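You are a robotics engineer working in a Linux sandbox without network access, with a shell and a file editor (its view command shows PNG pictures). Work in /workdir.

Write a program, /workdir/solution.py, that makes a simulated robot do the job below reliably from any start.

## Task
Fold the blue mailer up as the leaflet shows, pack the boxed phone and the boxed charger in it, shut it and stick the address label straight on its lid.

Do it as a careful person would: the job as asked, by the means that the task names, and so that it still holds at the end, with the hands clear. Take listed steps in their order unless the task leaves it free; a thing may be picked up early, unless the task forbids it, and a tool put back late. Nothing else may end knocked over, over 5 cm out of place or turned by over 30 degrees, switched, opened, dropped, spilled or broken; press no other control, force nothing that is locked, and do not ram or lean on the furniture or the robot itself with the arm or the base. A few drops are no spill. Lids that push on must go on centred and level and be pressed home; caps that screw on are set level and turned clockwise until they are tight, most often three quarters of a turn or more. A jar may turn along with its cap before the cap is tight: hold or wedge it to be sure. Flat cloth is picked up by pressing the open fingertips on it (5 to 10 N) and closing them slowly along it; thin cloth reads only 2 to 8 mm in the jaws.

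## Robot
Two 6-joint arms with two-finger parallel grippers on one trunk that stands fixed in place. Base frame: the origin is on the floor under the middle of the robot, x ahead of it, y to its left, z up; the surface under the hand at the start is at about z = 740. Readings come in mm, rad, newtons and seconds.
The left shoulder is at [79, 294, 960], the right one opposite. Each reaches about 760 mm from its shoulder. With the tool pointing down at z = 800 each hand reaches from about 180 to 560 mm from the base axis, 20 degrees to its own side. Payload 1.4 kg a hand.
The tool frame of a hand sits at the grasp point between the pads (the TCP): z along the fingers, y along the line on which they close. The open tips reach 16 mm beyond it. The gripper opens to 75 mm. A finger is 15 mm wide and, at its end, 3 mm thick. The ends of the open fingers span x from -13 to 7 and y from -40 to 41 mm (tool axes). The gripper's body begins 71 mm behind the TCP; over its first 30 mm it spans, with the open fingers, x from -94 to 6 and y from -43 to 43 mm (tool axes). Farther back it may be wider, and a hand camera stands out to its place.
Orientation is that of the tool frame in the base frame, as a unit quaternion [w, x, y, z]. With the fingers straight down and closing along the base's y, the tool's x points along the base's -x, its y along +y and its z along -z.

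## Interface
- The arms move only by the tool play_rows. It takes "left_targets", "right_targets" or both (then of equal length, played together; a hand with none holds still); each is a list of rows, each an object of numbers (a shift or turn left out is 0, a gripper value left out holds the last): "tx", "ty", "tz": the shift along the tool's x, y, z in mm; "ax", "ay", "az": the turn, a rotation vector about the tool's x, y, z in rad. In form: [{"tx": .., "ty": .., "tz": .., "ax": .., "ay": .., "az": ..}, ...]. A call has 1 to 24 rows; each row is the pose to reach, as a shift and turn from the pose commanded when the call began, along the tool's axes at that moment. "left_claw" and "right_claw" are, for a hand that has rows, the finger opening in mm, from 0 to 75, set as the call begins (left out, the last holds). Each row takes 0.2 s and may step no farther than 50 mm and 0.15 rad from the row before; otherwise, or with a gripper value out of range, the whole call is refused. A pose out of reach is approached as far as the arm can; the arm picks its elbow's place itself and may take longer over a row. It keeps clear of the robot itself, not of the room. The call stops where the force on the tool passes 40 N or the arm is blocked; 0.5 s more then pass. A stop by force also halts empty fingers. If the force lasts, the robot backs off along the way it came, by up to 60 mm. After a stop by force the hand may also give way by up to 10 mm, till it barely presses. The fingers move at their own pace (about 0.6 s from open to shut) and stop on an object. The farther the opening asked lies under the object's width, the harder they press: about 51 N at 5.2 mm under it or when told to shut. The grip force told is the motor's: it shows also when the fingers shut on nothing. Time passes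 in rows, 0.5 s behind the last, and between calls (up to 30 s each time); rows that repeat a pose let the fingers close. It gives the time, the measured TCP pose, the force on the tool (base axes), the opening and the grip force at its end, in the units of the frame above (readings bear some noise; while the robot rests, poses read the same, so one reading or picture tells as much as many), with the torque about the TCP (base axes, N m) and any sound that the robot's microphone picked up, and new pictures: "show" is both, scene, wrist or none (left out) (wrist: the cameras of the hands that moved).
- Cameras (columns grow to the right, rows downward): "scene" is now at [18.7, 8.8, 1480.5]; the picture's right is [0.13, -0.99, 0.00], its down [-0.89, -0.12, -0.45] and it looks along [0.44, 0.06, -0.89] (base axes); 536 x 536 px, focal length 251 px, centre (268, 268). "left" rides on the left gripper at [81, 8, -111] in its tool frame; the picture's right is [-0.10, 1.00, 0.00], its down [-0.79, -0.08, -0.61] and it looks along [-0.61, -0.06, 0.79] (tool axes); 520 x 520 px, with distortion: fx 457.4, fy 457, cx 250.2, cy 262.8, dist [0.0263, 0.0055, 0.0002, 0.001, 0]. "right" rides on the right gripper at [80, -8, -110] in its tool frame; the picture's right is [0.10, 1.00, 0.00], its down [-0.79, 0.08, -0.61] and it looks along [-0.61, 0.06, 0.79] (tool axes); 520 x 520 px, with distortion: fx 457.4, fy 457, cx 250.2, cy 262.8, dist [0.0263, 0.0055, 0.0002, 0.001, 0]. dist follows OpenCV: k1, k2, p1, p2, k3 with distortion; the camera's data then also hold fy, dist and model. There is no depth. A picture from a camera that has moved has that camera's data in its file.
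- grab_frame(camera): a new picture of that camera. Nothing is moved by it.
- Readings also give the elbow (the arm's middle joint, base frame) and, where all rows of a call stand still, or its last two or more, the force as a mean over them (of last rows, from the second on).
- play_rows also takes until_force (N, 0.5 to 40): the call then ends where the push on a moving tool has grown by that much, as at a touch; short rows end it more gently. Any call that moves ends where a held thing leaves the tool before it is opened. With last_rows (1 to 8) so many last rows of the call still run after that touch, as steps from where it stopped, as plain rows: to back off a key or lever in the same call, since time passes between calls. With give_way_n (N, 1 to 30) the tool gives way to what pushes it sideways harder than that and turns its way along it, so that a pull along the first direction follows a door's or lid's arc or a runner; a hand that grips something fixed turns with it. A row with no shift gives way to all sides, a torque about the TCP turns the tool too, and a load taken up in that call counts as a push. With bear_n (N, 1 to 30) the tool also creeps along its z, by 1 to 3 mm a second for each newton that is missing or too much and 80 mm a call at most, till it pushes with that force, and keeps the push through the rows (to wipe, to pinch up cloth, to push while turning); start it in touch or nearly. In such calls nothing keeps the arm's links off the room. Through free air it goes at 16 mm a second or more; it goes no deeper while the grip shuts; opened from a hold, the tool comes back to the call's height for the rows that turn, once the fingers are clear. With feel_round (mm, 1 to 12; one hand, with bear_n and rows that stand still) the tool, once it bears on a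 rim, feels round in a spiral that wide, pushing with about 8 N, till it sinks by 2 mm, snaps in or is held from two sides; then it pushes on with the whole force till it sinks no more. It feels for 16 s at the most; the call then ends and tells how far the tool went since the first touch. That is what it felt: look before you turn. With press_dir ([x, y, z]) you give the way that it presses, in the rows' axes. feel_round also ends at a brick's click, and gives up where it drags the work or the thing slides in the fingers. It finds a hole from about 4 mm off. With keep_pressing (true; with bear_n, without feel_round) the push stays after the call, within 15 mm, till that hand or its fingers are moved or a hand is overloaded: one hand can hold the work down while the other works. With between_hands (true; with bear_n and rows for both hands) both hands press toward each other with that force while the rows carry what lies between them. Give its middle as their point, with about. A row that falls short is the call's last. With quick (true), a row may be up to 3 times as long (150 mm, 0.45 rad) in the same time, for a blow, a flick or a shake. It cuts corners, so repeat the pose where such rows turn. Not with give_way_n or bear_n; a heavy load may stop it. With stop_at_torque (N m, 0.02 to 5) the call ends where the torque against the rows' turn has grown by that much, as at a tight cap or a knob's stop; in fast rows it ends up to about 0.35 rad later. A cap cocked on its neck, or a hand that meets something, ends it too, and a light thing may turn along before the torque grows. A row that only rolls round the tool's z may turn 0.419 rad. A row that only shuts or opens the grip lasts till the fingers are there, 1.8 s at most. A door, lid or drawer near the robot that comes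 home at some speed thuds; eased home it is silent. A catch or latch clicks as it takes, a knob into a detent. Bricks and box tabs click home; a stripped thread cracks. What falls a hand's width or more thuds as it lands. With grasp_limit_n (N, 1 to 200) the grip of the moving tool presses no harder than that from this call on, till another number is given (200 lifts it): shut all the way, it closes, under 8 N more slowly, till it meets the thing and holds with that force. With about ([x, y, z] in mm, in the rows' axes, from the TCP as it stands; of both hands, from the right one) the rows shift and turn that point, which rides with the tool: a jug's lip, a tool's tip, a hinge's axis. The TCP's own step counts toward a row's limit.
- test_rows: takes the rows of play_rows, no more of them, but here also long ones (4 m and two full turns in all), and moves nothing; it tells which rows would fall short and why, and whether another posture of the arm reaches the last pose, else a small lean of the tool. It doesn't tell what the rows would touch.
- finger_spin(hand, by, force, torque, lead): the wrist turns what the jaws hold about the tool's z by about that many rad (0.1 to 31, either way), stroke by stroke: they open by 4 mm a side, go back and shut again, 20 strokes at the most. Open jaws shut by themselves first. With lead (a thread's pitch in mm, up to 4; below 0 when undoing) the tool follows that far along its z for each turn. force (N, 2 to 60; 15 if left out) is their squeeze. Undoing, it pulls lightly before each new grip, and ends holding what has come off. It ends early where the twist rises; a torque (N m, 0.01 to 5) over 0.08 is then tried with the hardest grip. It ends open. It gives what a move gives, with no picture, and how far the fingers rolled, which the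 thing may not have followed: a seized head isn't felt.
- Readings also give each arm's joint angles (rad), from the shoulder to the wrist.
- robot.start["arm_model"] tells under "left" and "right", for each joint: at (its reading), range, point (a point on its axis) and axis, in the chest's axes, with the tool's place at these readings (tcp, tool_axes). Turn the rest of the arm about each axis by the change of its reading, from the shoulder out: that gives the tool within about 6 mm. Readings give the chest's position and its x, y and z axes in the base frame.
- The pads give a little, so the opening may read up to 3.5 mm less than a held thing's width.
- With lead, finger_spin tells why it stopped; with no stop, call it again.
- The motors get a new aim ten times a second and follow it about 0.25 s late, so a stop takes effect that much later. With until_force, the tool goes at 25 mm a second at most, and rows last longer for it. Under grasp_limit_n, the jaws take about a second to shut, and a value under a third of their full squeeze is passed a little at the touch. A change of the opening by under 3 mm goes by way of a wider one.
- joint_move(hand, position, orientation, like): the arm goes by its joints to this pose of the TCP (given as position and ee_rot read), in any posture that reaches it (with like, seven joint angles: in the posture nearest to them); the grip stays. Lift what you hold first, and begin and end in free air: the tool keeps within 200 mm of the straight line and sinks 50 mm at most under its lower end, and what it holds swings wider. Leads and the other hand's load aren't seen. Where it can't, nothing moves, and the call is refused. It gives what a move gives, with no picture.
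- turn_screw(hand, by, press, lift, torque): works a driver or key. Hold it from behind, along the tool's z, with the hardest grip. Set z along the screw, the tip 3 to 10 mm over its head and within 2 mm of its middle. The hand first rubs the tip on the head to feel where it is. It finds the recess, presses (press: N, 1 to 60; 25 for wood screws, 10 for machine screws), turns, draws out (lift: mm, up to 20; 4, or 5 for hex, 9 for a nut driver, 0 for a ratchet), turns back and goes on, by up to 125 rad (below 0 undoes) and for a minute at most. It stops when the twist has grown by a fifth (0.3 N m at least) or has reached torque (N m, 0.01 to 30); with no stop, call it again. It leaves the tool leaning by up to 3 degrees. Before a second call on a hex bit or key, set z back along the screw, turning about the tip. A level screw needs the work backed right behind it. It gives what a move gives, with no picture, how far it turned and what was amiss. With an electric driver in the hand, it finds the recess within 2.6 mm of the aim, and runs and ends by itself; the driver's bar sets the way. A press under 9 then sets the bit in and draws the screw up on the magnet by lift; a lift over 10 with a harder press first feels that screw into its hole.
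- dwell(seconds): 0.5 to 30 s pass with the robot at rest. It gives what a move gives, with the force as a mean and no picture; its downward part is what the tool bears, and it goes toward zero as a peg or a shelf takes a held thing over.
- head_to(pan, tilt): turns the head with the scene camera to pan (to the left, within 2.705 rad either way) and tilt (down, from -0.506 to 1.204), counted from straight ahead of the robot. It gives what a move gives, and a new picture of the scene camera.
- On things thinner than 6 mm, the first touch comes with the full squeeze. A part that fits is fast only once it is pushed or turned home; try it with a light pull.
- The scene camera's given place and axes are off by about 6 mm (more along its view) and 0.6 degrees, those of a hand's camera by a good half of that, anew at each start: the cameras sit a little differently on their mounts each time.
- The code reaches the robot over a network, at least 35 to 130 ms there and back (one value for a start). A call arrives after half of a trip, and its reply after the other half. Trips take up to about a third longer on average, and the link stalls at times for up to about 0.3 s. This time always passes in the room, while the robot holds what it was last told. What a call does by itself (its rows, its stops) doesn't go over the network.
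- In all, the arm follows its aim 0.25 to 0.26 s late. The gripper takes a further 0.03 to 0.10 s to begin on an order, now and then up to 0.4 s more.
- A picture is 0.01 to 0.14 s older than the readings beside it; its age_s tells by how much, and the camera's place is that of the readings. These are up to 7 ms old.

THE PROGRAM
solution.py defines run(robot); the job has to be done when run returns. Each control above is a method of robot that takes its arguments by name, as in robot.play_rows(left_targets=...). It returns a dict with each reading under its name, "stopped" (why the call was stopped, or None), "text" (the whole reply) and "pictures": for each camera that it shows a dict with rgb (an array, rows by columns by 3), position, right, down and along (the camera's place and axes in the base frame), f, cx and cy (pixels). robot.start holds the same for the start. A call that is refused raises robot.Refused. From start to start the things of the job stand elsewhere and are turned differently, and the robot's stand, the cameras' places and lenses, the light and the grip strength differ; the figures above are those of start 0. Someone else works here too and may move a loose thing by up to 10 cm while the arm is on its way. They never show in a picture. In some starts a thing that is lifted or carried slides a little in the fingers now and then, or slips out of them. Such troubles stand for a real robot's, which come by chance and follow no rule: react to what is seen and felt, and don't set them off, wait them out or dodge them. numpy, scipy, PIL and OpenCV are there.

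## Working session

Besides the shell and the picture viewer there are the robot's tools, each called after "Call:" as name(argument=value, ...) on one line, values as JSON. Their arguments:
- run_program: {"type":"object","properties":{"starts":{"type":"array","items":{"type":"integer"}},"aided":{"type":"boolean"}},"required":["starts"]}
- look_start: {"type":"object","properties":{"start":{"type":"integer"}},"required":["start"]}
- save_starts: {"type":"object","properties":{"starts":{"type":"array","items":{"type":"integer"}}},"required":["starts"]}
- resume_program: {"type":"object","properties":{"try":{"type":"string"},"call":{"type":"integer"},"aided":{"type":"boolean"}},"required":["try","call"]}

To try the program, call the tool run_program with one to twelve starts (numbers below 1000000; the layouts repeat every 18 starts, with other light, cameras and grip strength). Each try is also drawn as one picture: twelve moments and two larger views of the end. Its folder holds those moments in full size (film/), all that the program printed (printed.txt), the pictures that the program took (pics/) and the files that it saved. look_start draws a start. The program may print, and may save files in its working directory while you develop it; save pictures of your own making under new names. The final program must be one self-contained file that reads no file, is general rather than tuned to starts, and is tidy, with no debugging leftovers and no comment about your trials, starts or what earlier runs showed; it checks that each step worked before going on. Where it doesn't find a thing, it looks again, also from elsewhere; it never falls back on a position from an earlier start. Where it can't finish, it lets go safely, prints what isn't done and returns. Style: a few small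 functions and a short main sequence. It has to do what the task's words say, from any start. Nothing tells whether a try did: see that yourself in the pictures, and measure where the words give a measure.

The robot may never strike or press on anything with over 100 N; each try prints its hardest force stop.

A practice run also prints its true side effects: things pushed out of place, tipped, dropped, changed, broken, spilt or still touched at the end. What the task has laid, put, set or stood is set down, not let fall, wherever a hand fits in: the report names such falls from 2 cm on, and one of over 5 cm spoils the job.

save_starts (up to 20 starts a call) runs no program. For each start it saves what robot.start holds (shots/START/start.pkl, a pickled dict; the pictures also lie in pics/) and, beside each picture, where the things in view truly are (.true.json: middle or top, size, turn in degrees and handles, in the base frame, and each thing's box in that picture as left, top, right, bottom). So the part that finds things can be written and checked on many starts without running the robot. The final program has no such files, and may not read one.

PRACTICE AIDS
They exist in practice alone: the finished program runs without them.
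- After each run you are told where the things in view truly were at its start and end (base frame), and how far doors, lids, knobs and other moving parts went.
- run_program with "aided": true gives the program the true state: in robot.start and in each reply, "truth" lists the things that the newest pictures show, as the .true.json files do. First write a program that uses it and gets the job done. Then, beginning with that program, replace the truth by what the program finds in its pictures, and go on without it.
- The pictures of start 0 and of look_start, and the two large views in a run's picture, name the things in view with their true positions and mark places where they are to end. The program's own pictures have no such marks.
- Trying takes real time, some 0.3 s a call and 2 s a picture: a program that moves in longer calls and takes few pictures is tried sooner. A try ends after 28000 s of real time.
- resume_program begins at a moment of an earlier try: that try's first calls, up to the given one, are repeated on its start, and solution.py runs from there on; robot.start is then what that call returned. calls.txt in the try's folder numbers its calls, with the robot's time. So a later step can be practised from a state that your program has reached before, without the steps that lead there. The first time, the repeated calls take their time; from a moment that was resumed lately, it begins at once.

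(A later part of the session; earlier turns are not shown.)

```bash
cd /workdir && ls -la . dev runs | head -100
```

```text
.:
total 40
drwxr-xr-x  8 agent agent 4096 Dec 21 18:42 .
drwxr-xr-x 22 root  root  4096 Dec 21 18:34 ..
drwxr-xr-x  3 agent agent 4096 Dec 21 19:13 dev
drwxr-xr-x  2 agent agent 4096 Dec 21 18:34 pics
drwxr-xr-x 14 agent agent 4096 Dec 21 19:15 runs
drwxr-xr-x 20 agent agent 4096 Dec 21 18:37 shots
-rw-r--r--  1 agent agent  769 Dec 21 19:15 solution.py
drwxr-xr-x  3 agent agent 4096 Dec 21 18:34 start0
drwxr-xr-x  2 agent agent 4096 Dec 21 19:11 v

dev:
total 1104
drwxr-xr-x 3 agent agent    4096 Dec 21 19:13 .
drwxr-xr-x 8 agent agent    4096 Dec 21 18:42 ..
drwxr-xr-x 2 agent agent    4096 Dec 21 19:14 __pycache__
-rw-r--r-- 1 agent agent    1775 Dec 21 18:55 cal.pkl
-rw-r--r-- 1 agent agent    1492 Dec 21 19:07 clr.py
-rw-r--r-- 1 agent agent    6473 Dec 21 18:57 ctl.py
-rw-r--r-- 1 agent agent    2524 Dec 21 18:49 errm.py
-rw-r--r-- 1 agent agent    4607 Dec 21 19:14 exp.py
-rw-r--r-- 1 agent agent    1549 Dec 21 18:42 fitfk.py
-rw-r--r-- 1 agent agent 1049893 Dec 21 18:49 fits.pkl
-rw-r--r-- 1 agent agent    2485 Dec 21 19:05 geo.py
-rw-r--r-- 1 agent agent    3273 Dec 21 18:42 kin.py
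-rwxr-xr-x 1 agent agent     134 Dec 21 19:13 last.sh
-rw-r--r-- 1 agent agent    1597 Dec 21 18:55 mkcal.py
-rw-r--r-- 1 agent agent    1444 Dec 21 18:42 raw.py
-rw-r--r-- 1 agent agent    4999 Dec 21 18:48 tmpl.py
-rw-r--r-- 1 agent agent     816 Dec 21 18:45 vis0.py

runs:
total 56
drwxr-xr-x 14 agent agent 4096 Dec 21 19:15 .
drwxr-xr-x  8 agent agent 4096 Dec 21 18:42 ..
drwxr-xr-x  4 agent agent 4096 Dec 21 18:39 002_start0
drwxr-xr-x  4 agent agent 4096 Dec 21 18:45 003_start0
drwxr-xr-x  4 agent agent 4096 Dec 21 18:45 003_start3
drwxr-xr-x  4 agent agent 4096 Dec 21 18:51 004_start0
drwxr-xr-x  4 agent agent 4096 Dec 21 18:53 005_start0
drwxr-xr-x  4 agent agent 4096 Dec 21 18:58 006_start0
drwxr-xr-x  4 agent agent 4096 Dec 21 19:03 007_start0
drwxr-xr-x  4 agent agent 4096 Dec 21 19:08 008_start0
drwxr-xr-x  4 agent agent 4096 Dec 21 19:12 009_start0
drwxr-xr-x  4 agent agent 4096 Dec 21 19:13 010_start0
drwxr-xr-x  4 agent agent 4096 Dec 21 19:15 011_start0
drwxr-xr-x  4 agent agent 4096 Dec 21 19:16 012_start0
```

```bash
cd /workdir && cat dev/kin.py dev/ctl.py dev/exp.py solution.py
```

```text
import numpy as np
from scipy.spatial.transform import Rotation as Rot

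SIDE = {'left': 1, 'right': -1}
Q_MIN = np.array([-2.583, -1.535, 0.035, -1.535, 0.035, -2.059])
Q_MAX = np.array([3.019, 2.059, 3.054, 1.535, 3.106, 2.059])
FLANGE = np.array([[0., 0, 1], [0, 1, 0], [-1, 0, 0]])
DOWN = np.diag([-1., 1, -1])


def rx(a):
    c, s = np.cos(a), np.sin(a)
    return np.array([[1, 0, 0], [0, c, -s], [0, s, c]])


def ry(a):
    c, s = np.cos(a), np.sin(a)
    return np.array([[c, 0, s], [0, 1, 0], [-s, 0, c]])


def rz(a):
    c, s = np.cos(a), np.sin(a)
    return np.array([[c, -s, 0], [s, c, 0], [0, 0, 1]])


def frame(R=np.eye(3), p=(0, 0, 0)):
    T = np.eye(4)
    T[:3, :3], T[:3, 3] = R, p
    return T


def inv(T):
    return frame(T[:3, :3].T, -T[:3, :3].T @ T[:3, 3])


def apply(T, p):
    return np.asarray(p, float) @ T[:3, :3].T + T[:3, 3]


def twist(v):
    return frame(Rot.from_rotvec(v[3:]).as_matrix(), v[:3])


def untwist(T):
    return np.r_[T[:3, 3], Rot.from_matrix(T[:3, :3]).as_rotvec()]


def chain(hand, q):
    """Joint points, joint axes and the tool frame at joint angles q."""
    s = SIDE[hand]
    p0 = np.array([60., 300 * s, 960])
    R0 = rz(-s * q[0])
    p1 = p0 + R0 @ [20, 0, 0]
    p2 = p1 + R0 @ ry(q[1]) @ [0, 0, 264]
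    p3 = p2 + R0 @ ry(q[1] + q[2] - np.pi / 2) @ [245, 0, 60]
    R3 = R0 @ ry(q[1] + q[2] + q[3] - np.pi / 2)
    p4 = p3 + R3 @ [74, 0, 0]
    R4 = R3 @ rz(s * (q[4] - np.pi / 2))
    R5 = R4 @ rx(-s * q[5])
    axes = np.array([[0, 0, -s], R0[:, 1], R0[:, 1], R0[:, 1], s * R3[:, 2], -s * R4[:, 0]])
    return np.array([p0, p1, p2, p3, p4, p4]), axes, frame(R5 @ FLANGE, p4 + R5 @ [166.3, 0, -44])


def fk(hand, q):
    return chain(hand, q)[2]


def jacobian(hand, q):
    points, axes, T = chain(hand, q)
    return np.vstack([np.cross(axes, T[:3, 3] - points).T, axes.T])


def ik(hand, T):
    """Joint angles for a tool frame, or None where the arm is too short."""
    s = SIDE[hand]
    w = apply(T, [-44, 0, -166.3]) - [60, 300 * s, 960]
    turn = np.arctan2(w[1], w[0])
    M = rz(-turn) @ T[:3, :3] @ FLANGE.T
    yaw, pitch = np.arcsin(M[1, 0]), np.arctan2(-M[2, 0], M[0, 0])
    if pitch < -np.pi / 2:
        pitch += 2 * np.pi
    N = rz(-yaw) @ ry(-pitch) @ M
    u, v = np.hypot(w[0], w[1]) - 20 - 74 * np.cos(pitch), w[2] + 74 * np.sin(pitch)
    fore, d = np.hypot(245, 60), np.hypot(u, v)
    c = (d * d - 264 ** 2 - fore ** 2) / (2 * 264 * fore)
    if abs(c) > 1:
        return None
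    bend = np.arccos(c)
    q1 = np.arctan2(u, v) - np.arctan2(fore * np.sin(bend), 264 + fore * c)
    q2 = bend + np.arctan2(60, 245)
    return np.array([-s * turn, q1, q2, pitch + np.pi / 2 - q1 - q2, np.pi / 2 + s * yaw, -s * np.arctan2(N[2, 1], N[1, 1])])


def margin(hand, T):
    """How far (rad) the nearest joint is from its limit at this tool frame; below 0 if out of reach."""
    q = ik(hand, T)
    return -1. if q is None else min((q - Q_MIN).min(), (Q_MAX - q).min(), q[2] - 0.4)


def blend(A, B, t):
    turn = Rot.from_matrix(A[:3, :3].T @ B[:3, :3]).as_rotvec()
    return frame(A[:3, :3] @ Rot.from_rotvec(turn * t).as_matrix(), A[:3, 3] + t * (B[:3, 3] - A[:3, 3]))


def gap(A, B):
    d = untwist(inv(A) @ B)
    return np.linalg.norm(d[:3]), np.linalg.norm(d[3:])
from kin import *

STIFF = np.array([80, 80, 80, 10, 10, 10]) * 1e3       # N mm / rad
DRAG = np.array([6, 16, 11, 7, 3, 8]) * 1e-3           # joint friction as a lag, rad
HOME_Q = np.array([.4, .6, 1.5, 1., 1.57, 0])
# joint zeros, flex under gravity, gain errors, backlash, arm mount, camera mount
ARM_SPREAD = np.r_[.015, .02, .02, .03, .03, .05, 0, 2e-3, 4e-3, .015, .01, .01, np.full(6, .01), np.full(6, 2e-3),
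                   1, 1, 1, .01, .015, .005, 4, 4, 4, .005, .005, .005]


def sag(hand, q):
    """Torque (N m) of the arm's own weight about each joint."""
    points, axes, T = chain(hand, q)
    spots = [(points[1] + points[2]) / 2, (points[2] + points[3]) / 2, (points[3] + points[4]) / 2, apply(T, [-35, 0, -115])]
    out = np.zeros(6)
    for spot, mass, n in zip(spots, (1.4, 1., .5, .9), (2, 3, 4, 6)):
        arm = spot - points[:n]
        out[:n] += mass * 9.81e-3 * (axes[:n, 1] * arm[:, 0] - axes[:n, 0] * arm[:, 1])
    return out


def true_tool(hand, q, way, e):
    """Where the tool is at motor angles q, by the error model e."""
    base = frame(p=[60, 300 * SIDE[hand], 960])
    bent = q + e[:6] + e[6:12] * sag(hand, q) + e[12:18] * (q - HOME_Q) + e[18:24] * way
    return base @ twist(e[24:30]) @ inv(base) @ fk(hand, bent)


def read_tool(reply, hand):
    return frame(Rot.from_quat(np.array(reply[hand + '_ee_rot'])[[1, 2, 3, 0]]).as_matrix(), reply[hand + '_position'])


class Arm:
    def __init__(self, hand, reply):
        self.hand = hand
        self.err = np.zeros(len(ARM_SPREAD))
        self.aim = read_tool(reply, hand)
        self.way = np.zeros(6)
        self.load = np.zeros(6)
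        self.read(reply)
        self.goal_q = self.q
        self.goal = self.pose

    def read(self, reply):
        self.q = ik(self.hand, read_tool(reply, self.hand))
        self.width = reply[self.hand + '_width']

    @property
    def pose(self):
        return true_tool(self.hand, self.q, self.way, self.err)

    @property
    def lag(self):
        return ik(self.hand, self.aim) - self.q

    def motors(self, T):
        q = ik(self.hand, T)
        for _ in range(3):
            q = q + ik(self.hand, T) - ik(self.hand, true_tool(self.hand, q, self.way, self.err))
        return q

    def push(self):
        """Force (N) that the fingertips exert, from how far the joints lag."""
        J = jacobian(self.hand, self.q)
        arm = self.pose[:3, :3] @ [0, 0, 16]
        J = J[:3] + np.cross(J[3:].T, arm).T
        w = 1 / (STIFF * DRAG)
        return np.linalg.lstsq(J.T * w[:, None], STIFF * (self.lag - .7 * DRAG * self.way) * w, rcond=None)[0]

    def command(self, T, force):
        q = self.motors(T)
        self.way = np.clip(self.way + (q - self.goal_q) / 1.5e-3, -1, 1)
        J = jacobian(self.hand, q)
        torque = J.T @ np.r_[force, np.cross(T[:3, :3] @ [0, 0, 16], force)]
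        self.goal, self.goal_q = T, q
        return fk(self.hand, np.clip(q + DRAG * self.way + torque / STIFF + self.load, Q_MIN + .02, Q_MAX - .02))

    def mend(self, force):
        """The aim that takes out what the joints still miss of their goal."""
        miss = self.goal_q - self.q
        back = (miss * self.way < 0) & (np.abs(miss) > 2e-3)
        step = miss * np.where((miss * self.way > 0) | back, 1, 0) + np.where(back, -1.6 * DRAG * self.way, 0)
        self.way = np.where(back, -self.way, self.way)
        return fk(self.hand, ik(self.hand, self.aim) + step)


def lean(yaw, to=0., tilt=0.):
    """Fingers down with the camera looking toward yaw, then tilted to point toward `to` (degrees)."""
    yaw, to, tilt = np.radians([yaw, to, tilt])
    return rz(to) @ ry(-tilt) @ rz(yaw - to) @ DOWN


def at(point, R, finger=0.):
    """The tool frame that puts the fingertips, or the tip `finger` mm along y, on a point."""
    return frame(R, np.asarray(point, float) - R @ [0, finger, 16])


class Rig:
    def __init__(self, robot):
        self.robot = robot
        self.reply = robot.start
        self.arms = {hand: Arm(hand, robot.start) for hand in SIDE}

    def play(self, aims, **options):
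        rows = {hand + '_targets': [dict(zip(('tx', 'ty', 'tz', 'ax', 'ay', 'az'), map(float, untwist(inv(self.arms[hand].aim) @ T))))
                                    for T in path] for hand, path in aims.items()}
        self.reply = self.robot.play_rows(**rows, **options)
        for hand, path in aims.items():
            self.arms[hand].aim = path[-1]
        for arm in self.arms.values():
            arm.read(self.reply)

    def move(self, paths, step=25., force=None, claw=None, settle=0, hold=0, show='none'):
        """Take the hands through their lists of true tool frames, side by side."""
        paths = {hand: [self.arms[hand].goal] + (path if isinstance(path, list) else [path]) for hand, path in paths.items()}
        force = force or {}
        aims = {hand: [] for hand in paths}
        for k in range(max(map(len, paths.values())) - 1):
            legs = {hand: (path[min(k, len(path) - 1)], path[min(k + 1, len(path) - 1)]) for hand, path in paths.items()}
            n = int(np.ceil(max(1, *(max(d / step, a / min(.11, step / 100)) for d, a in (gap(*leg) for leg in legs.values())))))
            for hand, leg in legs.items():
                for i in range(n):
                    aim = self.arms[hand].command(blend(*leg, (i + 1) / n), force.get(hand, np.zeros(3)))
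                    aims[hand].append(aim)
        dense = {hand: [] for hand in aims}
        last = {hand: self.arms[hand].aim for hand in aims}
        for k in range(len(next(iter(aims.values())))):
            n = int(np.ceil(max(1, *(max(d / 45, a / .14) for d, a in (gap(last[hand], aims[hand][k]) for hand in aims)))))
            for hand in aims:
                dense[hand] += [blend(last[hand], aims[hand][k], (i + 1) / n) for i in range(n)]
                last[hand] = aims[hand][k]
        for hand in dense:
            dense[hand] += [last[hand]] * hold
        count = len(next(iter(dense.values())))
        claws = {hand + '_claw': float(width) for hand, width in (claw or {}).items()}
        for k in range(0, count, 24):
            self.play({hand: path[k:k + 24] for hand, path in dense.items()}, show=show if k + 24 >= count and not settle else 'none', **claws)
            claws = {}
        for k in range(settle):
            self.play({hand: [self.arms[hand].mend(force.get(hand, np.zeros(3)))] for hand in paths}, show=show if k == settle - 1 else 'none')
import pickle, cv2, os
from ctl import *
np.set_printoptions(precision=1,suppress=True,linewidth=220)
AB={'front wall':'F','back wall':'B','lid':'Lid','tuck flap':'Tk','left front ear':'lfe','right front ear':'rfe','left back ear':'lbe','right back ear':'rbe','left outer wall':'lo','left wall top':'lt','left inner wall':'li','right outer wall':'ro','right wall top':'rt','right inner wall':'ri','left lid wing':'lw','right lid wing':'rw'}
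class Spy:
    def __init__(s,robot,n=0): s.r=robot; s.n=n; s.start=robot.start; s.Refused=robot.Refused; s.pics=[]; s.last=robot.start; s.tag=''; s.rec=[]
    def __getattr__(s,name):
        def f(**kw):
            r=getattr(s.r,name)(**kw); s.n+=1
            extra=[l for l in r['text'].split('\n') if not l.startswith(('left_','right_','chest','head','clock','taken')) and 'joints allow' not in l]
            if extra: print('   !',s.n,extra)
            for c,p in (r.get('pictures') or {}).items():
                s.pics.append((s.n,c,s.tag,p))
            s.last=r
            return r
        return f
def truth(r): return {t['name']:t for t in r.get('truth',[])}
def angles(r):
    T=truth(r); o=' '.join(f"{a}={T['blue mailer '+n]['now']:.0f}" for n,a in AB.items() if 'blue mailer '+n in T and abs(T['blue mailer '+n]['now'])>.5)
    if 'blue mailer' in T: m=T['blue mailer']; o=f"M{[int(v) for v in m['centre']]} {m['yaw']+90:.0f} t{m['tilt']:.0f} "+o
    return o
class X(Rig):
    def setup(s,start):
        E,s.M=pickle.load(open('/workdir/dev/cal.pkl','rb'))[start]
        for h,a in s.arms.items(): a.err=E[h]; a.goal=a.pose
    def rep(s,tag,hands=('left','right')):
        o=f'{s.robot.n:3d} {tag:10s}'
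        for h in hands:
            a=s.arms[h]; p=apply(inv(s.M)@a.pose,[0,0,16]); g=apply(inv(s.M)@a.goal,[0,0,16])
            o+=f' {h[0]} {p} e{p-g} f{s.M[:3,:3].T@a.push()} w{a.width:.0f}'
        print(o,'|',angles(s.robot.last))
    def go(s,left=None,right=None,fl=None,fr=None,cl=None,cr=None,tag=None,**kw):
        P={h:([s.M@t for t in T] if isinstance(T,list) else s.M@T) for h,T in (('left',left),('right',right)) if T is not None}
        for h,T in P.items():
            m=min(margin(h,t) for t in (T if isinstance(T,list) else [T]))
            if m<.05: print('MARGIN',tag,h,m)
        s.robot.tag=tag or ''
        s.move(P,force={h:s.M[:3,:3]@np.array(f,float) for h,f in (('left',fl),('right',fr)) if f is not None},claw={h:c for h,c in (('left',cl),('right',cr)) if c is not None},**kw)
        if tag: s.rep(tag,list(P))
    def snap(s,*cams,tag=''):
        s.robot.tag=tag
        for c in cams:
            r=s.robot.grab_frame(camera=c); print('    snap',s.robot.n,c,tag,angles(r))
    def keep(s,name):
        rob=s.robot; s.robot=None; s.n=rob.n; rep=s.reply; s.reply=None
        pickle.dump(s,open(f'state_{name}.pkl','wb')); s.robot=rob; s.reply=rep; print('KEEP',name,rob.n)
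    @staticmethod
    def load(robot,path):
        s=pickle.load(open('/workdir/runs/'+path,'rb')); s.robot=Spy(robot,s.n); s.reply=robot.start; return s
    def sheet(s,cols=4,size=390):
        ims=[]
        for n,c,tag,p in s.robot.pics:
            im=p['rgb'][:,:,::-1]
            if c=='scene':
                from vis0 import project,cam_frame
                u=project(p,cam_frame(p),s.M[:3,3]+[20,0,30]).astype(int); im=im[max(0,u[1]-90):u[1]+90,max(0,u[0]-90):u[0]+90]
            else: im=im[::-1,::-1]
            im=cv2.resize((255*(im/255.)**.7).astype(np.uint8),(size,size),interpolation=cv2.INTER_CUBIC if c=='scene' else cv2.INTER_AREA)
            cv2.putText(im,f'{n} {c} {tag}',(4,18),0,.6,(0,255,255),2); ims.append(im)
        while len(ims)%cols: ims.append(ims[0]*0)
        for k in range(0,len(ims),cols*3):
            part=ims[k:k+cols*3]
            cv2.imwrite(f'/workdir/v/s{k//(cols*3)}.png',np.vstack([np.hstack(part[i:i+cols]) for i in range(0,len(part),cols)]))

import sys
sys.stdout=open('log.txt','w',buffering=1)
def tip(x,h): return apply(inv(x.M)@x.arms[h].pose,[0,0,16])
def frc(x,h): return x.M[:3,:3].T@x.arms[h].push()
def one(x,h,T,f=None,c=None,**kw): x.go(**{h:T,'f'+h[0]:f,'c'+h[0]:c},**kw)
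def catch(x,h,edge,inward,R,N=4):
    """tip on the table, against the edge; returns the tip's place"""
    edge,inward=np.array(edge,float),np.array(inward,float); Z=np.array([0,0,1.])
    one(x,h,at(edge-10*inward+10*Z,R),step=15,settle=1)
    one(x,h,at(edge-9*inward+1*Z,R),[0,0,-1.5],step=3,tag='down')
    z0=tip(x,h)[2]
    one(x,h,at(edge-2*inward+z0*Z,R),2*inward-1*Z,step=3,tag='in')
    one(x,h,at(edge-2*inward+z0*Z,R),N*inward-2.*Z,step=3,tag='in')
    return tip(x,h)
import sys; sys.path.insert(0,'/workdir/dev')
from exp import *
def run(robot):
    x=X(Spy(robot)); x.setup('start0')
    H=lean(0,-90,0)
    x.go(left=at([0,50,100],H),right=at([-124,-75,150],lean(90)),cl=75,cr=0)
    x.go(left=at([0,50,12],H),step=15,settle=1)
    x.go(left=at([0,50,3],H),fl=[0,0,-18],step=4,tag='hold',show='scene')
    for R,N in ((lean(90),4),(lean(90),8),(lean(90,0,25),4),(lean(90,0,25),8)):
        P=lambda a,z: at([-51.6-a,-80,z],R)
        print('N',N)
        x.go(right=P(75,30))
        p=catch(x,'right',[-114.6,-80,0],[1,0,0],R,N); z0=p[2]
        for fz in (0,1.5,3,4.5,6):
            x.go(right=P(-51.6-p[0],z0),fr=[N,0,fz],tag=f'fz{fz}')
            if tip(x,'right')[0]>-105: break
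        x.go(right=[P(75,15),P(75,30)],step=8)
```

View /workdir/start0/pics/000_scene.png

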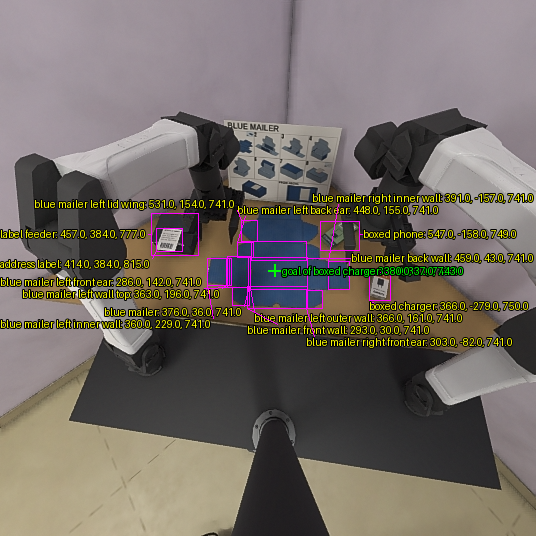

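```bash
cd /workdir && ls v pics start0/pics runs/012_start0 runs/012_start0/film; cat runs/012_start0/log.txt; cat dev/tmpl.py dev/vis0.py dev/geo.py dev/clr.py; cat shots/0/pics/000_scene.true.json 2>/dev/null | head -150
```

```text
pics:

runs/012_start0:
calls.txt
film
film.png
log.txt
pics
printed.txt
solution.py

runs/012_start0/film:
00_0s.png
01_6s.png
02_8s.png
03_14s.png
04_20s.png
05_25s.png
06_25s.png
07_32s.png
08_38s.png
09_45s.png
10_50s.png
11_53s.png

start0/pics:
000_left.json
000_left.png
000_right.json
000_right.png
000_scene.json
000_scene.png

v:
a.png
b.png
mosaic.png
s0.png
  4 hold       l [ 0.  50.1  2.2] e[ 0.   0.1 -0.8] f[ -0.1  -0.1 -18.3] w75 | M[376, 36, 741] 5 t0 
N 4
  8 down       r [-122.8  -77.6    1.6] e[0.8 2.4 0.6] f[-0.1 -0.4 -2.9] w0 | M[376, 36, 741] 5 t0 
  9 in         r [-115.3  -77.7    2. ] e[1.3 2.3 0.4] f[ 1.7 -0.3 -1.7] w0 | M[376, 36, 741] 5 t0 
 10 in         r [-114.4  -77.4    2.1] e[2.2 2.6 0.5] f[ 3.6 -0.2 -3.1] w0 | M[376, 36, 741] 5 t0 
 11 fz0        r [-113.7  -77.8    3.4] e[0.7 2.2 1.2] f[ 4.1 -0.4 -1.2] w0 | M[376, 36, 741] 5 t0 F=1
 12 fz1.5      r [-113.7  -77.8    3.4] e[0.7 2.2 1.2] f[ 4.  -0.4  0.3] w0 | M[376, 36, 741] 5 t0 F=1
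 13 fz3        r [-113.6  -77.8    3.5] e[0.8 2.2 1.3] f[ 4.1 -0.4  1.7] w0 | M[376, 36, 741] 5 t0 F=1
 14 fz4.5      r [-113.2  -78.     4.4] e[1.2 2.  2.2] f[ 4.1 -0.3  2.3] w0 | M[376, 36, 741] 5 t0 F=2
 15 fz6        r [-113.1  -78.1    4.6] e[1.3 1.9 2.4] f[ 4.1 -0.3  3.8] w0 | M[376, 36, 741] 5 t0 F=2
N 8
 20 down       r [-124.2  -78.6    1.6] e[-0.6  1.4  0.6] f[ 0.2 -0.4 -2.8] w0 | M[376, 36, 741] 5 t0 F=1
 21 in         r [-114.3  -78.1    1.7] e[2.3 1.9 0.1] f[ 1.4 -0.2 -1.2] w0 | M[376, 36, 741] 5 t0 F=1
 22 in         r [-110.8  -78.9    1.6] e[5.8 1.1 0. ] f[ 7.1  0.  -2. ] w0 | M[377, 37, 741] 5 t0 F=1
 23 fz0        r [-108.2  -80.2    1.8] e[ 2.6 -0.2  0.1] f[ 7.6  0.1 -0.8] w0 | M[379, 37, 741] 6 t0 F=1
 24 fz1.5      r [-106.5  -80.8    2.2] e[ 4.3 -0.8  0.6] f[7.5 0.2 1.1] w0 | M[380, 37, 741] 7 t0 F=1
 25 fz3        r [-106.3  -81.     2.7] e[ 4.5 -1.   1.1] f[7.5 0.2 1.8] w0 | M[380, 37, 741] 7 t0 F=2
 26 fz4.5      r [-105.5  -81.5    2.8] e[ 5.3 -1.5  1.2] f[7.3 0.4 3.4] w0 | M[380, 37, 741] 7 t0 F=2
 27 fz6        r [-104.9  -81.8    3.3] e[ 5.9 -1.8  1.7] f[7.2 0.4 4.6] w0 | M[381, 37, 741] 7 t0 F=2
N 4
 32 down       r [-125.4  -85.9    1.9] e[-1.8 -5.9  0.9] f[ 0.4  0.4 -1.3] w0 | M[381, 37, 741] 7 t0 F=1
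 33 in         r [-111.3  -79.     2.4] e[5.3 1.  0.4] f[0.6 0.4 1. ] w0 | M[381, 37, 741] 7 t0 F=1
 34 in         r [-107.4  -77.     3.1] e[9.2 3.  1.2] f[1.8 0.3 0.1] w0 | M[381, 37, 741] 7 t0 F=1
 35 fz0        r [-106.1  -78.9    2.7] e[ 1.3  1.1 -0.5] f[ 4.5 -0.5 -3.1] w0 | M[381, 37, 741] 7 t0 F=1
 36 fz1.5      r [-106.   -78.9    2.9] e[ 1.4  1.1 -0.2] f[ 4.4 -0.3 -0.7] w0 | M[381, 37, 741] 7 t0 F=1
 37 fz3        r [-105.9  -78.8    3.1] e[ 1.6  1.2 -0. ] f[ 4.5 -0.3  0.7] w0 | M[381, 37, 741] 7 t0 F=1
 38 fz4.5      r [-105.8  -79.4    3.6] e[1.7 0.6 0.5] f[ 4.4 -0.1  2.5] w0 | M[381, 37, 741] 7 t0 F=1
 39 fz6        r [-105.5  -79.5    3.8] e[1.9 0.5 0.7] f[ 4.7 -0.1  3.1] w0 | M[381, 37, 741] 7 t0 F=1
N 8
 44 down       r [-123.1  -78.1    1.8] e[0.5 1.9 0.8] f[ 1.  -0.1 -2.9] w0 | M[381, 37, 741] 7 t0 F=1
 45 in         r [-112.6  -77.8    2.4] e[4.  2.2 0.6] f[ 1.2 -0.2 -1.3] w0 | M[381, 37, 741] 7 t0 F=1
 46 in         r [-105.9  -76.3    3.3] e[10.7  3.7  1.5] f[ 4.9 -0.1 -0.2] w0 | M[381, 37, 741] 7 t0 F=1
 47 fz0        r [-102.1  -81.8    4.3] e[ 3.8 -1.8  0.9] f[ 7.2 -0.3 -2.7] w0 | M[383, 38, 741] 8 t0 F=1
import sys; sys.path.insert(0,'/workdir/dev')
from raw import *; from vis0 import *
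from scipy.optimize import least_squares
from scipy.ndimage import map_coordinates
HALF=[(-103.7,0),(-104.7,5),(-107,8.3),(-110.5,10.2),(-114.6,10.7),(-114.6,90),None,(-112.8,92),(-111.5,112),(-98,137),(-57,137),None,(-53,139),(-53,156.3),None,(-48.4,158),(-46,223.3),(-12,223.3),None,(12,223.3),(46,223.3),(48.4,158),None,(53,156.3),(53,139),None,(57,137),(98,137),(111.5,112),(112.5,98),None,(120.3,97),(127.3,110.5),(139.5,124),(158,136),(188.3,136),(206.3,85),None,(217,77.3),(251,77.3),(261,74.3),(268,67.3),(271,57),(271,0)]
def samples(half=HALF,step=3.):
    P,N=[],[]
    for a,b in zip(half,half[1:]):
        if a is None or b is None: continue
        a,b=np.array(a,float),np.array(b,float); l=np.linalg.norm(b-a); n=max(1,int(l/step)); d=(b-a)/l
        for t in (np.arange(n)+.5)/n:
            for s in (1,-1):
                P.append([*(a+t*(b-a))*[1,s],3]); N.append([-d[1],d[0]*s,0])
    return np.array(P),np.array(N)
def creases():
    P,N=[],[]
    for x,w in ((-51.6,85),(51.6,85),(114.2,78),(215,74)):
        for y in np.arange(-w,w,6): P.append([x,y,3]);N.append([1,0,0])
    for y,a,b in ((93.2,-48,-14),(93.2,14,48),(90,-110,-58),(90,58,110),(82.5,120,205)):
        for x in np.arange(a,b,6):
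            for s in (1,-1): P.append([x,y*s,3]);N.append([0,1,0])
    return np.array(P,float),np.array(N,float)
def maps(pic):
    im=cv2.GaussianBlur(pic['rgb'].astype(np.float32),(0,0),.7)
    return (im[...,2]-im[...,0])/(im.sum(-1)+30), im
def look(pic,T,P,N,reach,m):
    uv=project(pic,T,P); t=project(pic,T,P+np.cross(N,[0,0,1])*.5)-uv; o=project(pic,T,P+N*.5)-uv
    n=np.stack([-t[:,1],t[:,0]],1); n/=np.linalg.norm(n,axis=1)[:,None]+1e-9; n*=np.sign((n*o).sum(1))[:,None]
    s=np.arange(-reach-3,reach+3.01,.5); Q=uv[:,None]+n[:,None]*s[None,:,None]
    return uv,n,s,map_coordinates(m,[Q[...,1],Q[...,0]],order=1,cval=np.nan)
def fit(pic,T,use_crease=True,reaches=(45,30,20,12,8,5,4,3,3),half=HALF):
    b,im=maps(pic); P,N=samples(half); C,CN=creases()
    for reach in reaches:
        uv,n,s,v=look(pic,T,P,N,reach,b); _,_,_,vb=look(pic,T,P,N,reach,im[...,2]-im[...,0]*.5)
        g=vb[:,:-2]-vb[:,2:]; 
        ok=np.zeros_like(g,bool); ok[:,5:-5]=(v[:,:-12]>.1)&(v[:,12:]<.03)
        ok&=(np.fmin.accumulate(v[:,::-1],1)[:,::-1][:,1:-1]<(-.08 if reach>6 else 0.0))
        g=np.where(ok,np.nan_to_num(g),0); k=(g*(1-.5*np.abs(s[1:-1])/(reach+3))).argmax(1); good=g.max(1)>4
        i=np.arange(len(k)); k=np.clip(k,2,g.shape[1]-3); w=g[i[:,None],k[:,None]+np.arange(-2,3)]; off=s[1:-1][k]+.5*(w@np.arange(-2,3))/(w.sum(1)+1e-9)
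        PP,tg,nn,W=P[good],(uv+n*off[:,None])[good],n[good],np.ones(good.sum())
        ne=good.sum()
        if use_crease and reach<=8:
            uv,n,s,v=look(pic,T,C,CN,reach+4,cv2.GaussianBlur(im[...,2],(0,0),1.3)); _,_,_,vb=look(pic,T,C,CN,reach+4,b)
            g=(v[:,:-16]+v[:,16:])/2-v[:,8:-8]; gd=(np.nan_to_num(vb).min(1)>.12)&(np.nan_to_num(g).max(1)>3); off=s[8:-8][np.nan_to_num(g).argmax(1)]
            PP=np.r_[PP,C[gd]];tg=np.r_[tg,(uv+n*off[:,None])[gd]];nn=np.r_[nn,n[gd]];W=np.r_[W,np.ones(gd.sum())*use_crease]
        if len(PP)<10: return T,None
        c=PP.mean(0); A=frame(p=c)
        mk=lambda x: A@twist(x*[1,1,1,.005,.005,.005])@inv(A)@T
        r=least_squares(lambda x: np.r_[W*((project(pic,mk(x),PP)-tg)*nn).sum(1),x*(.5 if reach>15 else .05)],np.zeros(6),loss='cauchy',f_scale=max(reach/4,.7))
        T=mk(r.x)
    res=r.fun[:len(PP)]
    return T,dict(n=ne,nc=len(PP)-ne,mad=np.median(np.abs(res[:ne])),res=res,P=PP,ne=ne)
if __name__=='__main__':
    acc=[];out={}
    for run,M in (('003_start0',frame(rz(np.radians(4.4)),[376,36,740])),('003_start3',frame(rz(np.radians(-6)),[367,50,740]))):
        L=pickle.load(open(f'/workdir/runs/{run}/log.pkl','rb'))
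        for k,e in enumerate(L):
            if e['tag']!='cal': continue
            h,pic=list(e['r']['pictures'].items())[0]
            T0=inv(M)@cam_frame(pic); T,info=fit(pic,T0)
            out[run,k]=(T,info)
            if info and info['mad']<1 and info['n']>100:
                im=rectify(pic,T,s=3).astype(np.float32); bl=(im[...,2]-im[...,0])/(im.sum(-1)+30)
                bad=cv2.morphologyEx((np.abs(bl)<.06).astype(np.uint8),cv2.MORPH_OPEN,np.ones((15,15)))
                bad=cv2.dilate(bad,np.ones((21,21)))>0
                acc.append(np.where(bad[...,None],0,im).astype(np.uint8))
    print(len(acc),np.round([v[1]['mad'] for v in out.values() if v[1]],1))
    S=sum(a.astype(np.float32) for a in acc); n=sum((a.sum(-1)>0).astype(np.float32) for a in acc)
    im=(S/np.maximum(n,1)[...,None]*1.4).clip(0,255).astype(np.uint8)[:,:,::-1].copy()
    cv2.imwrite('/workdir/v/mosaic.png',im)
    for p in HALF:
        if p:
            for s in (1,-1): cv2.circle(im,(round((240-p[1]*s)*3),round((285-p[0])*3)),2,(0,0,255),-1)
    cv2.imwrite('/workdir/v/a.png',im)
    pickle.dump(out,open('/workdir/dev/fits.pkl','wb'))
import cv2, numpy as np
from kin import *
def cam_frame(pic):
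    R=np.array([pic['right'],pic['down'],pic['along']]).T
    return frame(Rot.from_matrix(R).as_matrix(),pic['position'])
def project(pic,T,P):
    c=apply(inv(T),P); z=np.maximum(c[...,2],1e-3); x,y=c[...,0]/z,c[...,1]/z
    k1,k2,p1,p2,k3=pic.get('dist',np.zeros(5))
    r2=np.minimum(x*x+y*y,4); g=1+r2*(k1+r2*(k2+r2*k3))
    u=x*g+2*p1*x*y+p2*(r2+2*x*x); v=y*g+p1*(r2+2*y*y)+2*p2*x*y
    return np.stack([pic['f']*u+pic['cx'],pic.get('fy',pic['f'])*v+pic['cy']],-1)
def rectify(pic,T,xr=(-130,285),yr=(-240,240),z=3,s=2.):
    X,Y=np.meshgrid(np.arange(xr[1],xr[0],-1/s),np.arange(yr[1],yr[0],-1/s),indexing='ij')
    uv=project(pic,T,np.stack([X,Y,X*0+z],-1)).astype(np.float32)
    return cv2.remap(pic['rgb'],uv[...,0],uv[...,1],cv2.INTER_CUBIC)
import sys; sys.path.insert(0,'/workdir/dev')
from ctl import *
from scipy.spatial import cKDTree, ConvexHull
def skin(V,step=5.):
    V=np.array(V,float); out=[]
    for s in ConvexHull(V).simplices:
        a,b,c=V[s]; n=int(max(np.linalg.norm(a-b),np.linalg.norm(a-c),np.linalg.norm(b-c))/step)+1
        out+=[a+(b-a)*i/n+(c-a)*j/n for i in range(n+1) for j in range(n+1-i)]
    out=np.array(out); _,i=np.unique(np.round(out/step*1.5),axis=0,return_index=True); return np.r_[out[i],V]
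def box(x,y,z): return [(a,b,c) for a in x for b in y for c in z]
def cyl(c0,c1,r):
    c0,c1=np.array(c0,float),np.array(c1,float); d=(c1-c0)/np.linalg.norm(c1-c0); u=np.cross(d,[.3,.5,.8]); u/=np.linalg.norm(u); v=np.cross(d,u)
    return [c+r*(np.cos(a)*u+np.sin(a)*v) for c in (c0,c1) for a in np.arange(12)*np.pi/6]
FING=np.r_[skin(box((-6,6),(0,3),(16,))+box((-40,6),(0,10),(-25,))),skin(box((-40,6),(0,10),(-25,))+box((-70,6),(0,24),(-62,))),skin(box((-90,6),(0,24),(-71,-62)))]
BODY=skin(box((-94,6),(-43,43),(-71,-101))); MOT=skin(cyl([-44,0,-100],[-44,0,-195],30))
CAM={h:skin(box((72,105),(8*s-14,8*s+14),(-138,-105))) for h,s in SIDE.items()}; STALK=skin(box((-20,80),(-4,4),(-128,-120)))
def parts(h,T,w):
    q=ik(h,T); P,A,_=chain(h,q)
    d={'fing':apply(T,np.r_[FING+[0,w/2,0],(FING+[0,w/2,0])*[1,-1,1]]),'body':apply(T,BODY),'mot':apply(T,MOT),'cam':apply(T,CAM[h]),'stalk':apply(T,STALK)}
    d['w5']=skin(cyl(P[4]-A[4]*10,P[4]+A[4]*70,30),8); d['w4']=skin(cyl(P[3]-A[3]*35,P[3]+A[3]*35,30),8)
    d['fore']=skin(cyl(P[3],P[3]+(P[2]-P[3])*.6,30),10)
    return d
def dist(A,B):
    out=[]
    for a in A:
        t=cKDTree(A[a])
        for b in B: out.append((t.query(B[b],distance_upper_bound=150)[0].min(),a,b))
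    return sorted(out)
if __name__=='__main__':
    import pickle,re,collections
    D=pickle.load(open('/workdir/runs/007_start0/probe.pkl','rb')); S=collections.defaultdict(list)
    for d in D:
        m=re.search(r'\(row (\d+): (.*?); short by ([\d.]+) mm and ([\d.]+)',d['text'])
        A=parts('left',d['Lm'],d['claw'])
        if not m: r=dist(A,parts('right',d['P'][-1],d['claw'])); S['free',r[0][1],r[0][2]].append(round(r[0][0])); continue
        k=int(m[1])-1
        if 'other arm' not in m[2] or k==0: S[m[2],k==0].append(k); continue
        T=blend(d['P'][k],d['P'][k-1],min(1,float(m[3])/10))
        r=dist(A,parts('right',T,d['claw'])); S[r[0][1],r[0][2]].append(round(min(r[0][0],999)))
    for k in sorted(S,key=str): print(k,sorted(S[k]))
import sys; sys.path.insert(0,'/workdir/dev')
from ctl import *
import pickle,re
from scipy.optimize import least_squares
np.set_printoptions(precision=1,suppress=True,linewidth=200)
D=pickle.load(open('/workdir/runs/007_start0/probe.pkl','rb')); B=[];Fr=[]
for d in D:
    m=re.search(r'\(row (\d+): (.*?); short by ([\d.]+) mm and ([\d.]+)',d['text'])
    if not m: Fr.append((d['Lm'],d['P'][-1],d['claw'])); continue
    k=int(m[1])-1
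    if 'other arm' in m[2] and k>0: B.append((d['Lm'],blend(d['P'][k],d['P'][k-1],min(1,float(m[3])/10)),d['claw'],m[3],m[4]))
print([(b[3],b[4]) for b in B][:30])
def pts(h,T):
    P,A,_=chain(h,ik(h,T)); return [P[2],P[3],P[4],apply(T,[-44,0,-131]),T[:3,3]]
def seg(a,b,n=25): return a+(b-a)*np.linspace(0,1,n)[:,None]
def sd(a,b): return np.linalg.norm(a[:,None]-b[None],axis=-1).min()
def table(L,R):
    a,b=pts('left',L),pts('right',R)
    return [sd(seg(a[i],a[i+1]),seg(b[j],b[j+1])) for i in range(4) for j in range(4)]
TB=np.array([table(*b[:2]) for b in B]); TF=np.array([table(*b[:2]) for b in Fr])
print(np.r_[TB,TF].min(0).reshape(4,4)); print(np.sort(np.r_[TB,TF],0)[4].reshape(4,4))
for z in (-166,-131,-110,-90,-70,-50):
    f=lambda S:np.sort([sd(seg(apply(L,[-44,0,-166]),apply(L,[-44,0,z])),seg(apply(R,[-44,0,-166]),apply(R,[-44,0,z]))) for L,R,*_ in S])
    print(z,f(B)[::6],f(Fr)[:8])
for b,t in list(zip(B,TB))[::3]:
    print(b[2],t[[5,6,7,9,10,11,13,14,15]],apply(inv(b[0])@b[1],[-44,0,-86]),apply(inv(b[1])@b[0],[-44,0,-86]))
{"time_s": 0.0, "things": [{"name": "blue mailer", "centre": [376.0, 36.0, 741.0], "size": [186.0, 103.0, 3.0], "yaw": -86.0, "tilt": 0, "foot_top_z": [740.0, 743.0], "box": [248, 257, 307, 289]}, {"name": "boxed phone", "centre": [547.0, -158.0, 749.0], "size": [56.0, 128.0, 19.0], "yaw": 46.0, "tilt": 0, "foot_top_z": [740.0, 759.0], "box": [320, 221, 359, 250]}, {"name": "blue mailer inside", "top": [380.0, 37.0, 743.0], "size": [142.0, 76.0], "yaw": -86.0}, {"name": "boxed charger", "centre": [366.0, -279.0, 750.0], "size": [46.0, 78.0, 20.0], "yaw": 77.0, "tilt": 0, "foot_top_z": [740.0, 760.0], "box": [369, 272, 390, 300]}, {"name": "address label", "centre": [414.0, 384.0, 815.0], "size": [60.0, 80.0, 0.0], "yaw": -90.0, "tilt": 0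, "foot_top_z": [815.0, 816.0], "box": [156, 228, 182, 251]}, {"name": "blue mailer left wall top", "centre": [363.0, 196.0, 741.0], "moves": "turns", "axis": [1.0, 0.08, 0.0], "pivot": [363.0, 192.0, 741.0], "now": -0.0, "shut_open": [90.0, 0.0], "box": [226, 258, 231, 285]}, {"name": "blue mailer left outer wall", "centre": [366.0, 161.0, 741.0], "moves": "turns", "axis": [1.0, 0.08, 0.0], "pivot": [368.0, 129.0, 741.0], "now": -0.0, "shut_open": [90.0, 0.0], "box": [227, 256, 250, 287]}, {"name": "blue mailer left inner wall", "centre": [360.0, 229.0, 741.0], "handles": [[359.0, 253.0, 741.0]], "moves": "turns", "axis": [1.0, 0.08, 0.0], "pivot": [363.0, 199.0, 741.0], "now": -0.0, "shut_open": [90.0, 0.0], "box": [207, 258, 229, 285]}, {"name": "blue mailer left front ear", "centre": [286.0, 142.0, 741.0], "handles": [[288.0, 159.0, 741.0]], "moves": "turns", "axis": [1.0, 0.08, 0.0], "pivot": [285.0, 119.0, 741.0], "now": -0.0, "shut_open": [90.0, 0.0], "box": [232, 287, 249, 305]}, {"name": "blue mailer left back ear", "centre": [448.0, 155.0, 741.0], "handles": [[443.0, 171.0, 741.0]], "moves": "turns", "axis": [1.0, 0.08, 0.0], "pivot": [452.0, 132.0, 741.0], "now": 0.0, "shut_open": [90.0, 0.0], "box": [237, 242, 253, 257]}, {"name": "blue mailer front wall", "centre": [293.0, 30.0, 741.0], "moves": "turns", "axis": [-0.08, 1.0, 0.0], "pivot": [324.0, 32.0, 741.0], "now": 0.0, "shut_open": [90.0, 0.0], "box": [247, 286, 307, 308]}, {"name": "blue mailer right front ear", "centre": [303.0, -82.0, 741.0], "handles": [[308.0, -99.0, 741.0]], "moves": "turns", "axis": [-1.0, -0.08, 0.0], "pivot": [299.0, -60.0, 741.0], "now": -0.0, "shut_open": [90.0, 0.0], "box": [306, 290, 322, 308]}, {"name": "blue mailer back wall", "centre": [459.0, 43.0, 741.0], "moves": "turns",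 "axis": [0.08, -1.0, 0.0], "pivot": [427.0, 40.0, 741.0], "now": -0.0, "shut_open": [90.0, 0.0], "box": [251, 241, 306, 260]}, {"name": "blue mailer left lid wing", "centre": [531.0, 154.0, 741.0], "handles": [[539.0, 177.0, 741.0]], "moves": "turns", "axis": [1.0, 0.08, 0.0], "pivot": [532.0, 131.0, 741.0], "now": 0.0, "shut_open": [90.0, 0.0], "box": [241, 220, 257, 241]}, {"name": "label feeder", "centre": [457.0, 384.0, 777.0], "size": [120.0, 118.0, 75.0], "yaw": -90.0, "tilt": 0, "foot_top_z": [740.0, 815.0], "box": [151, 213, 198, 255]}, {"name": "blue mailer right inner wall", "centre": [391.0, -157.0, 741.0], "handles": [[393.0, -180.0, 741.0]], "moves": "turns", "axis": [-1.0, -0.08, 0.0], "pivot": [388.0, -126.0, 741.0], "now": -0.0, "shut_open": [90.0, 0.0], "box": [328, 261, 349, 289]}]}
```

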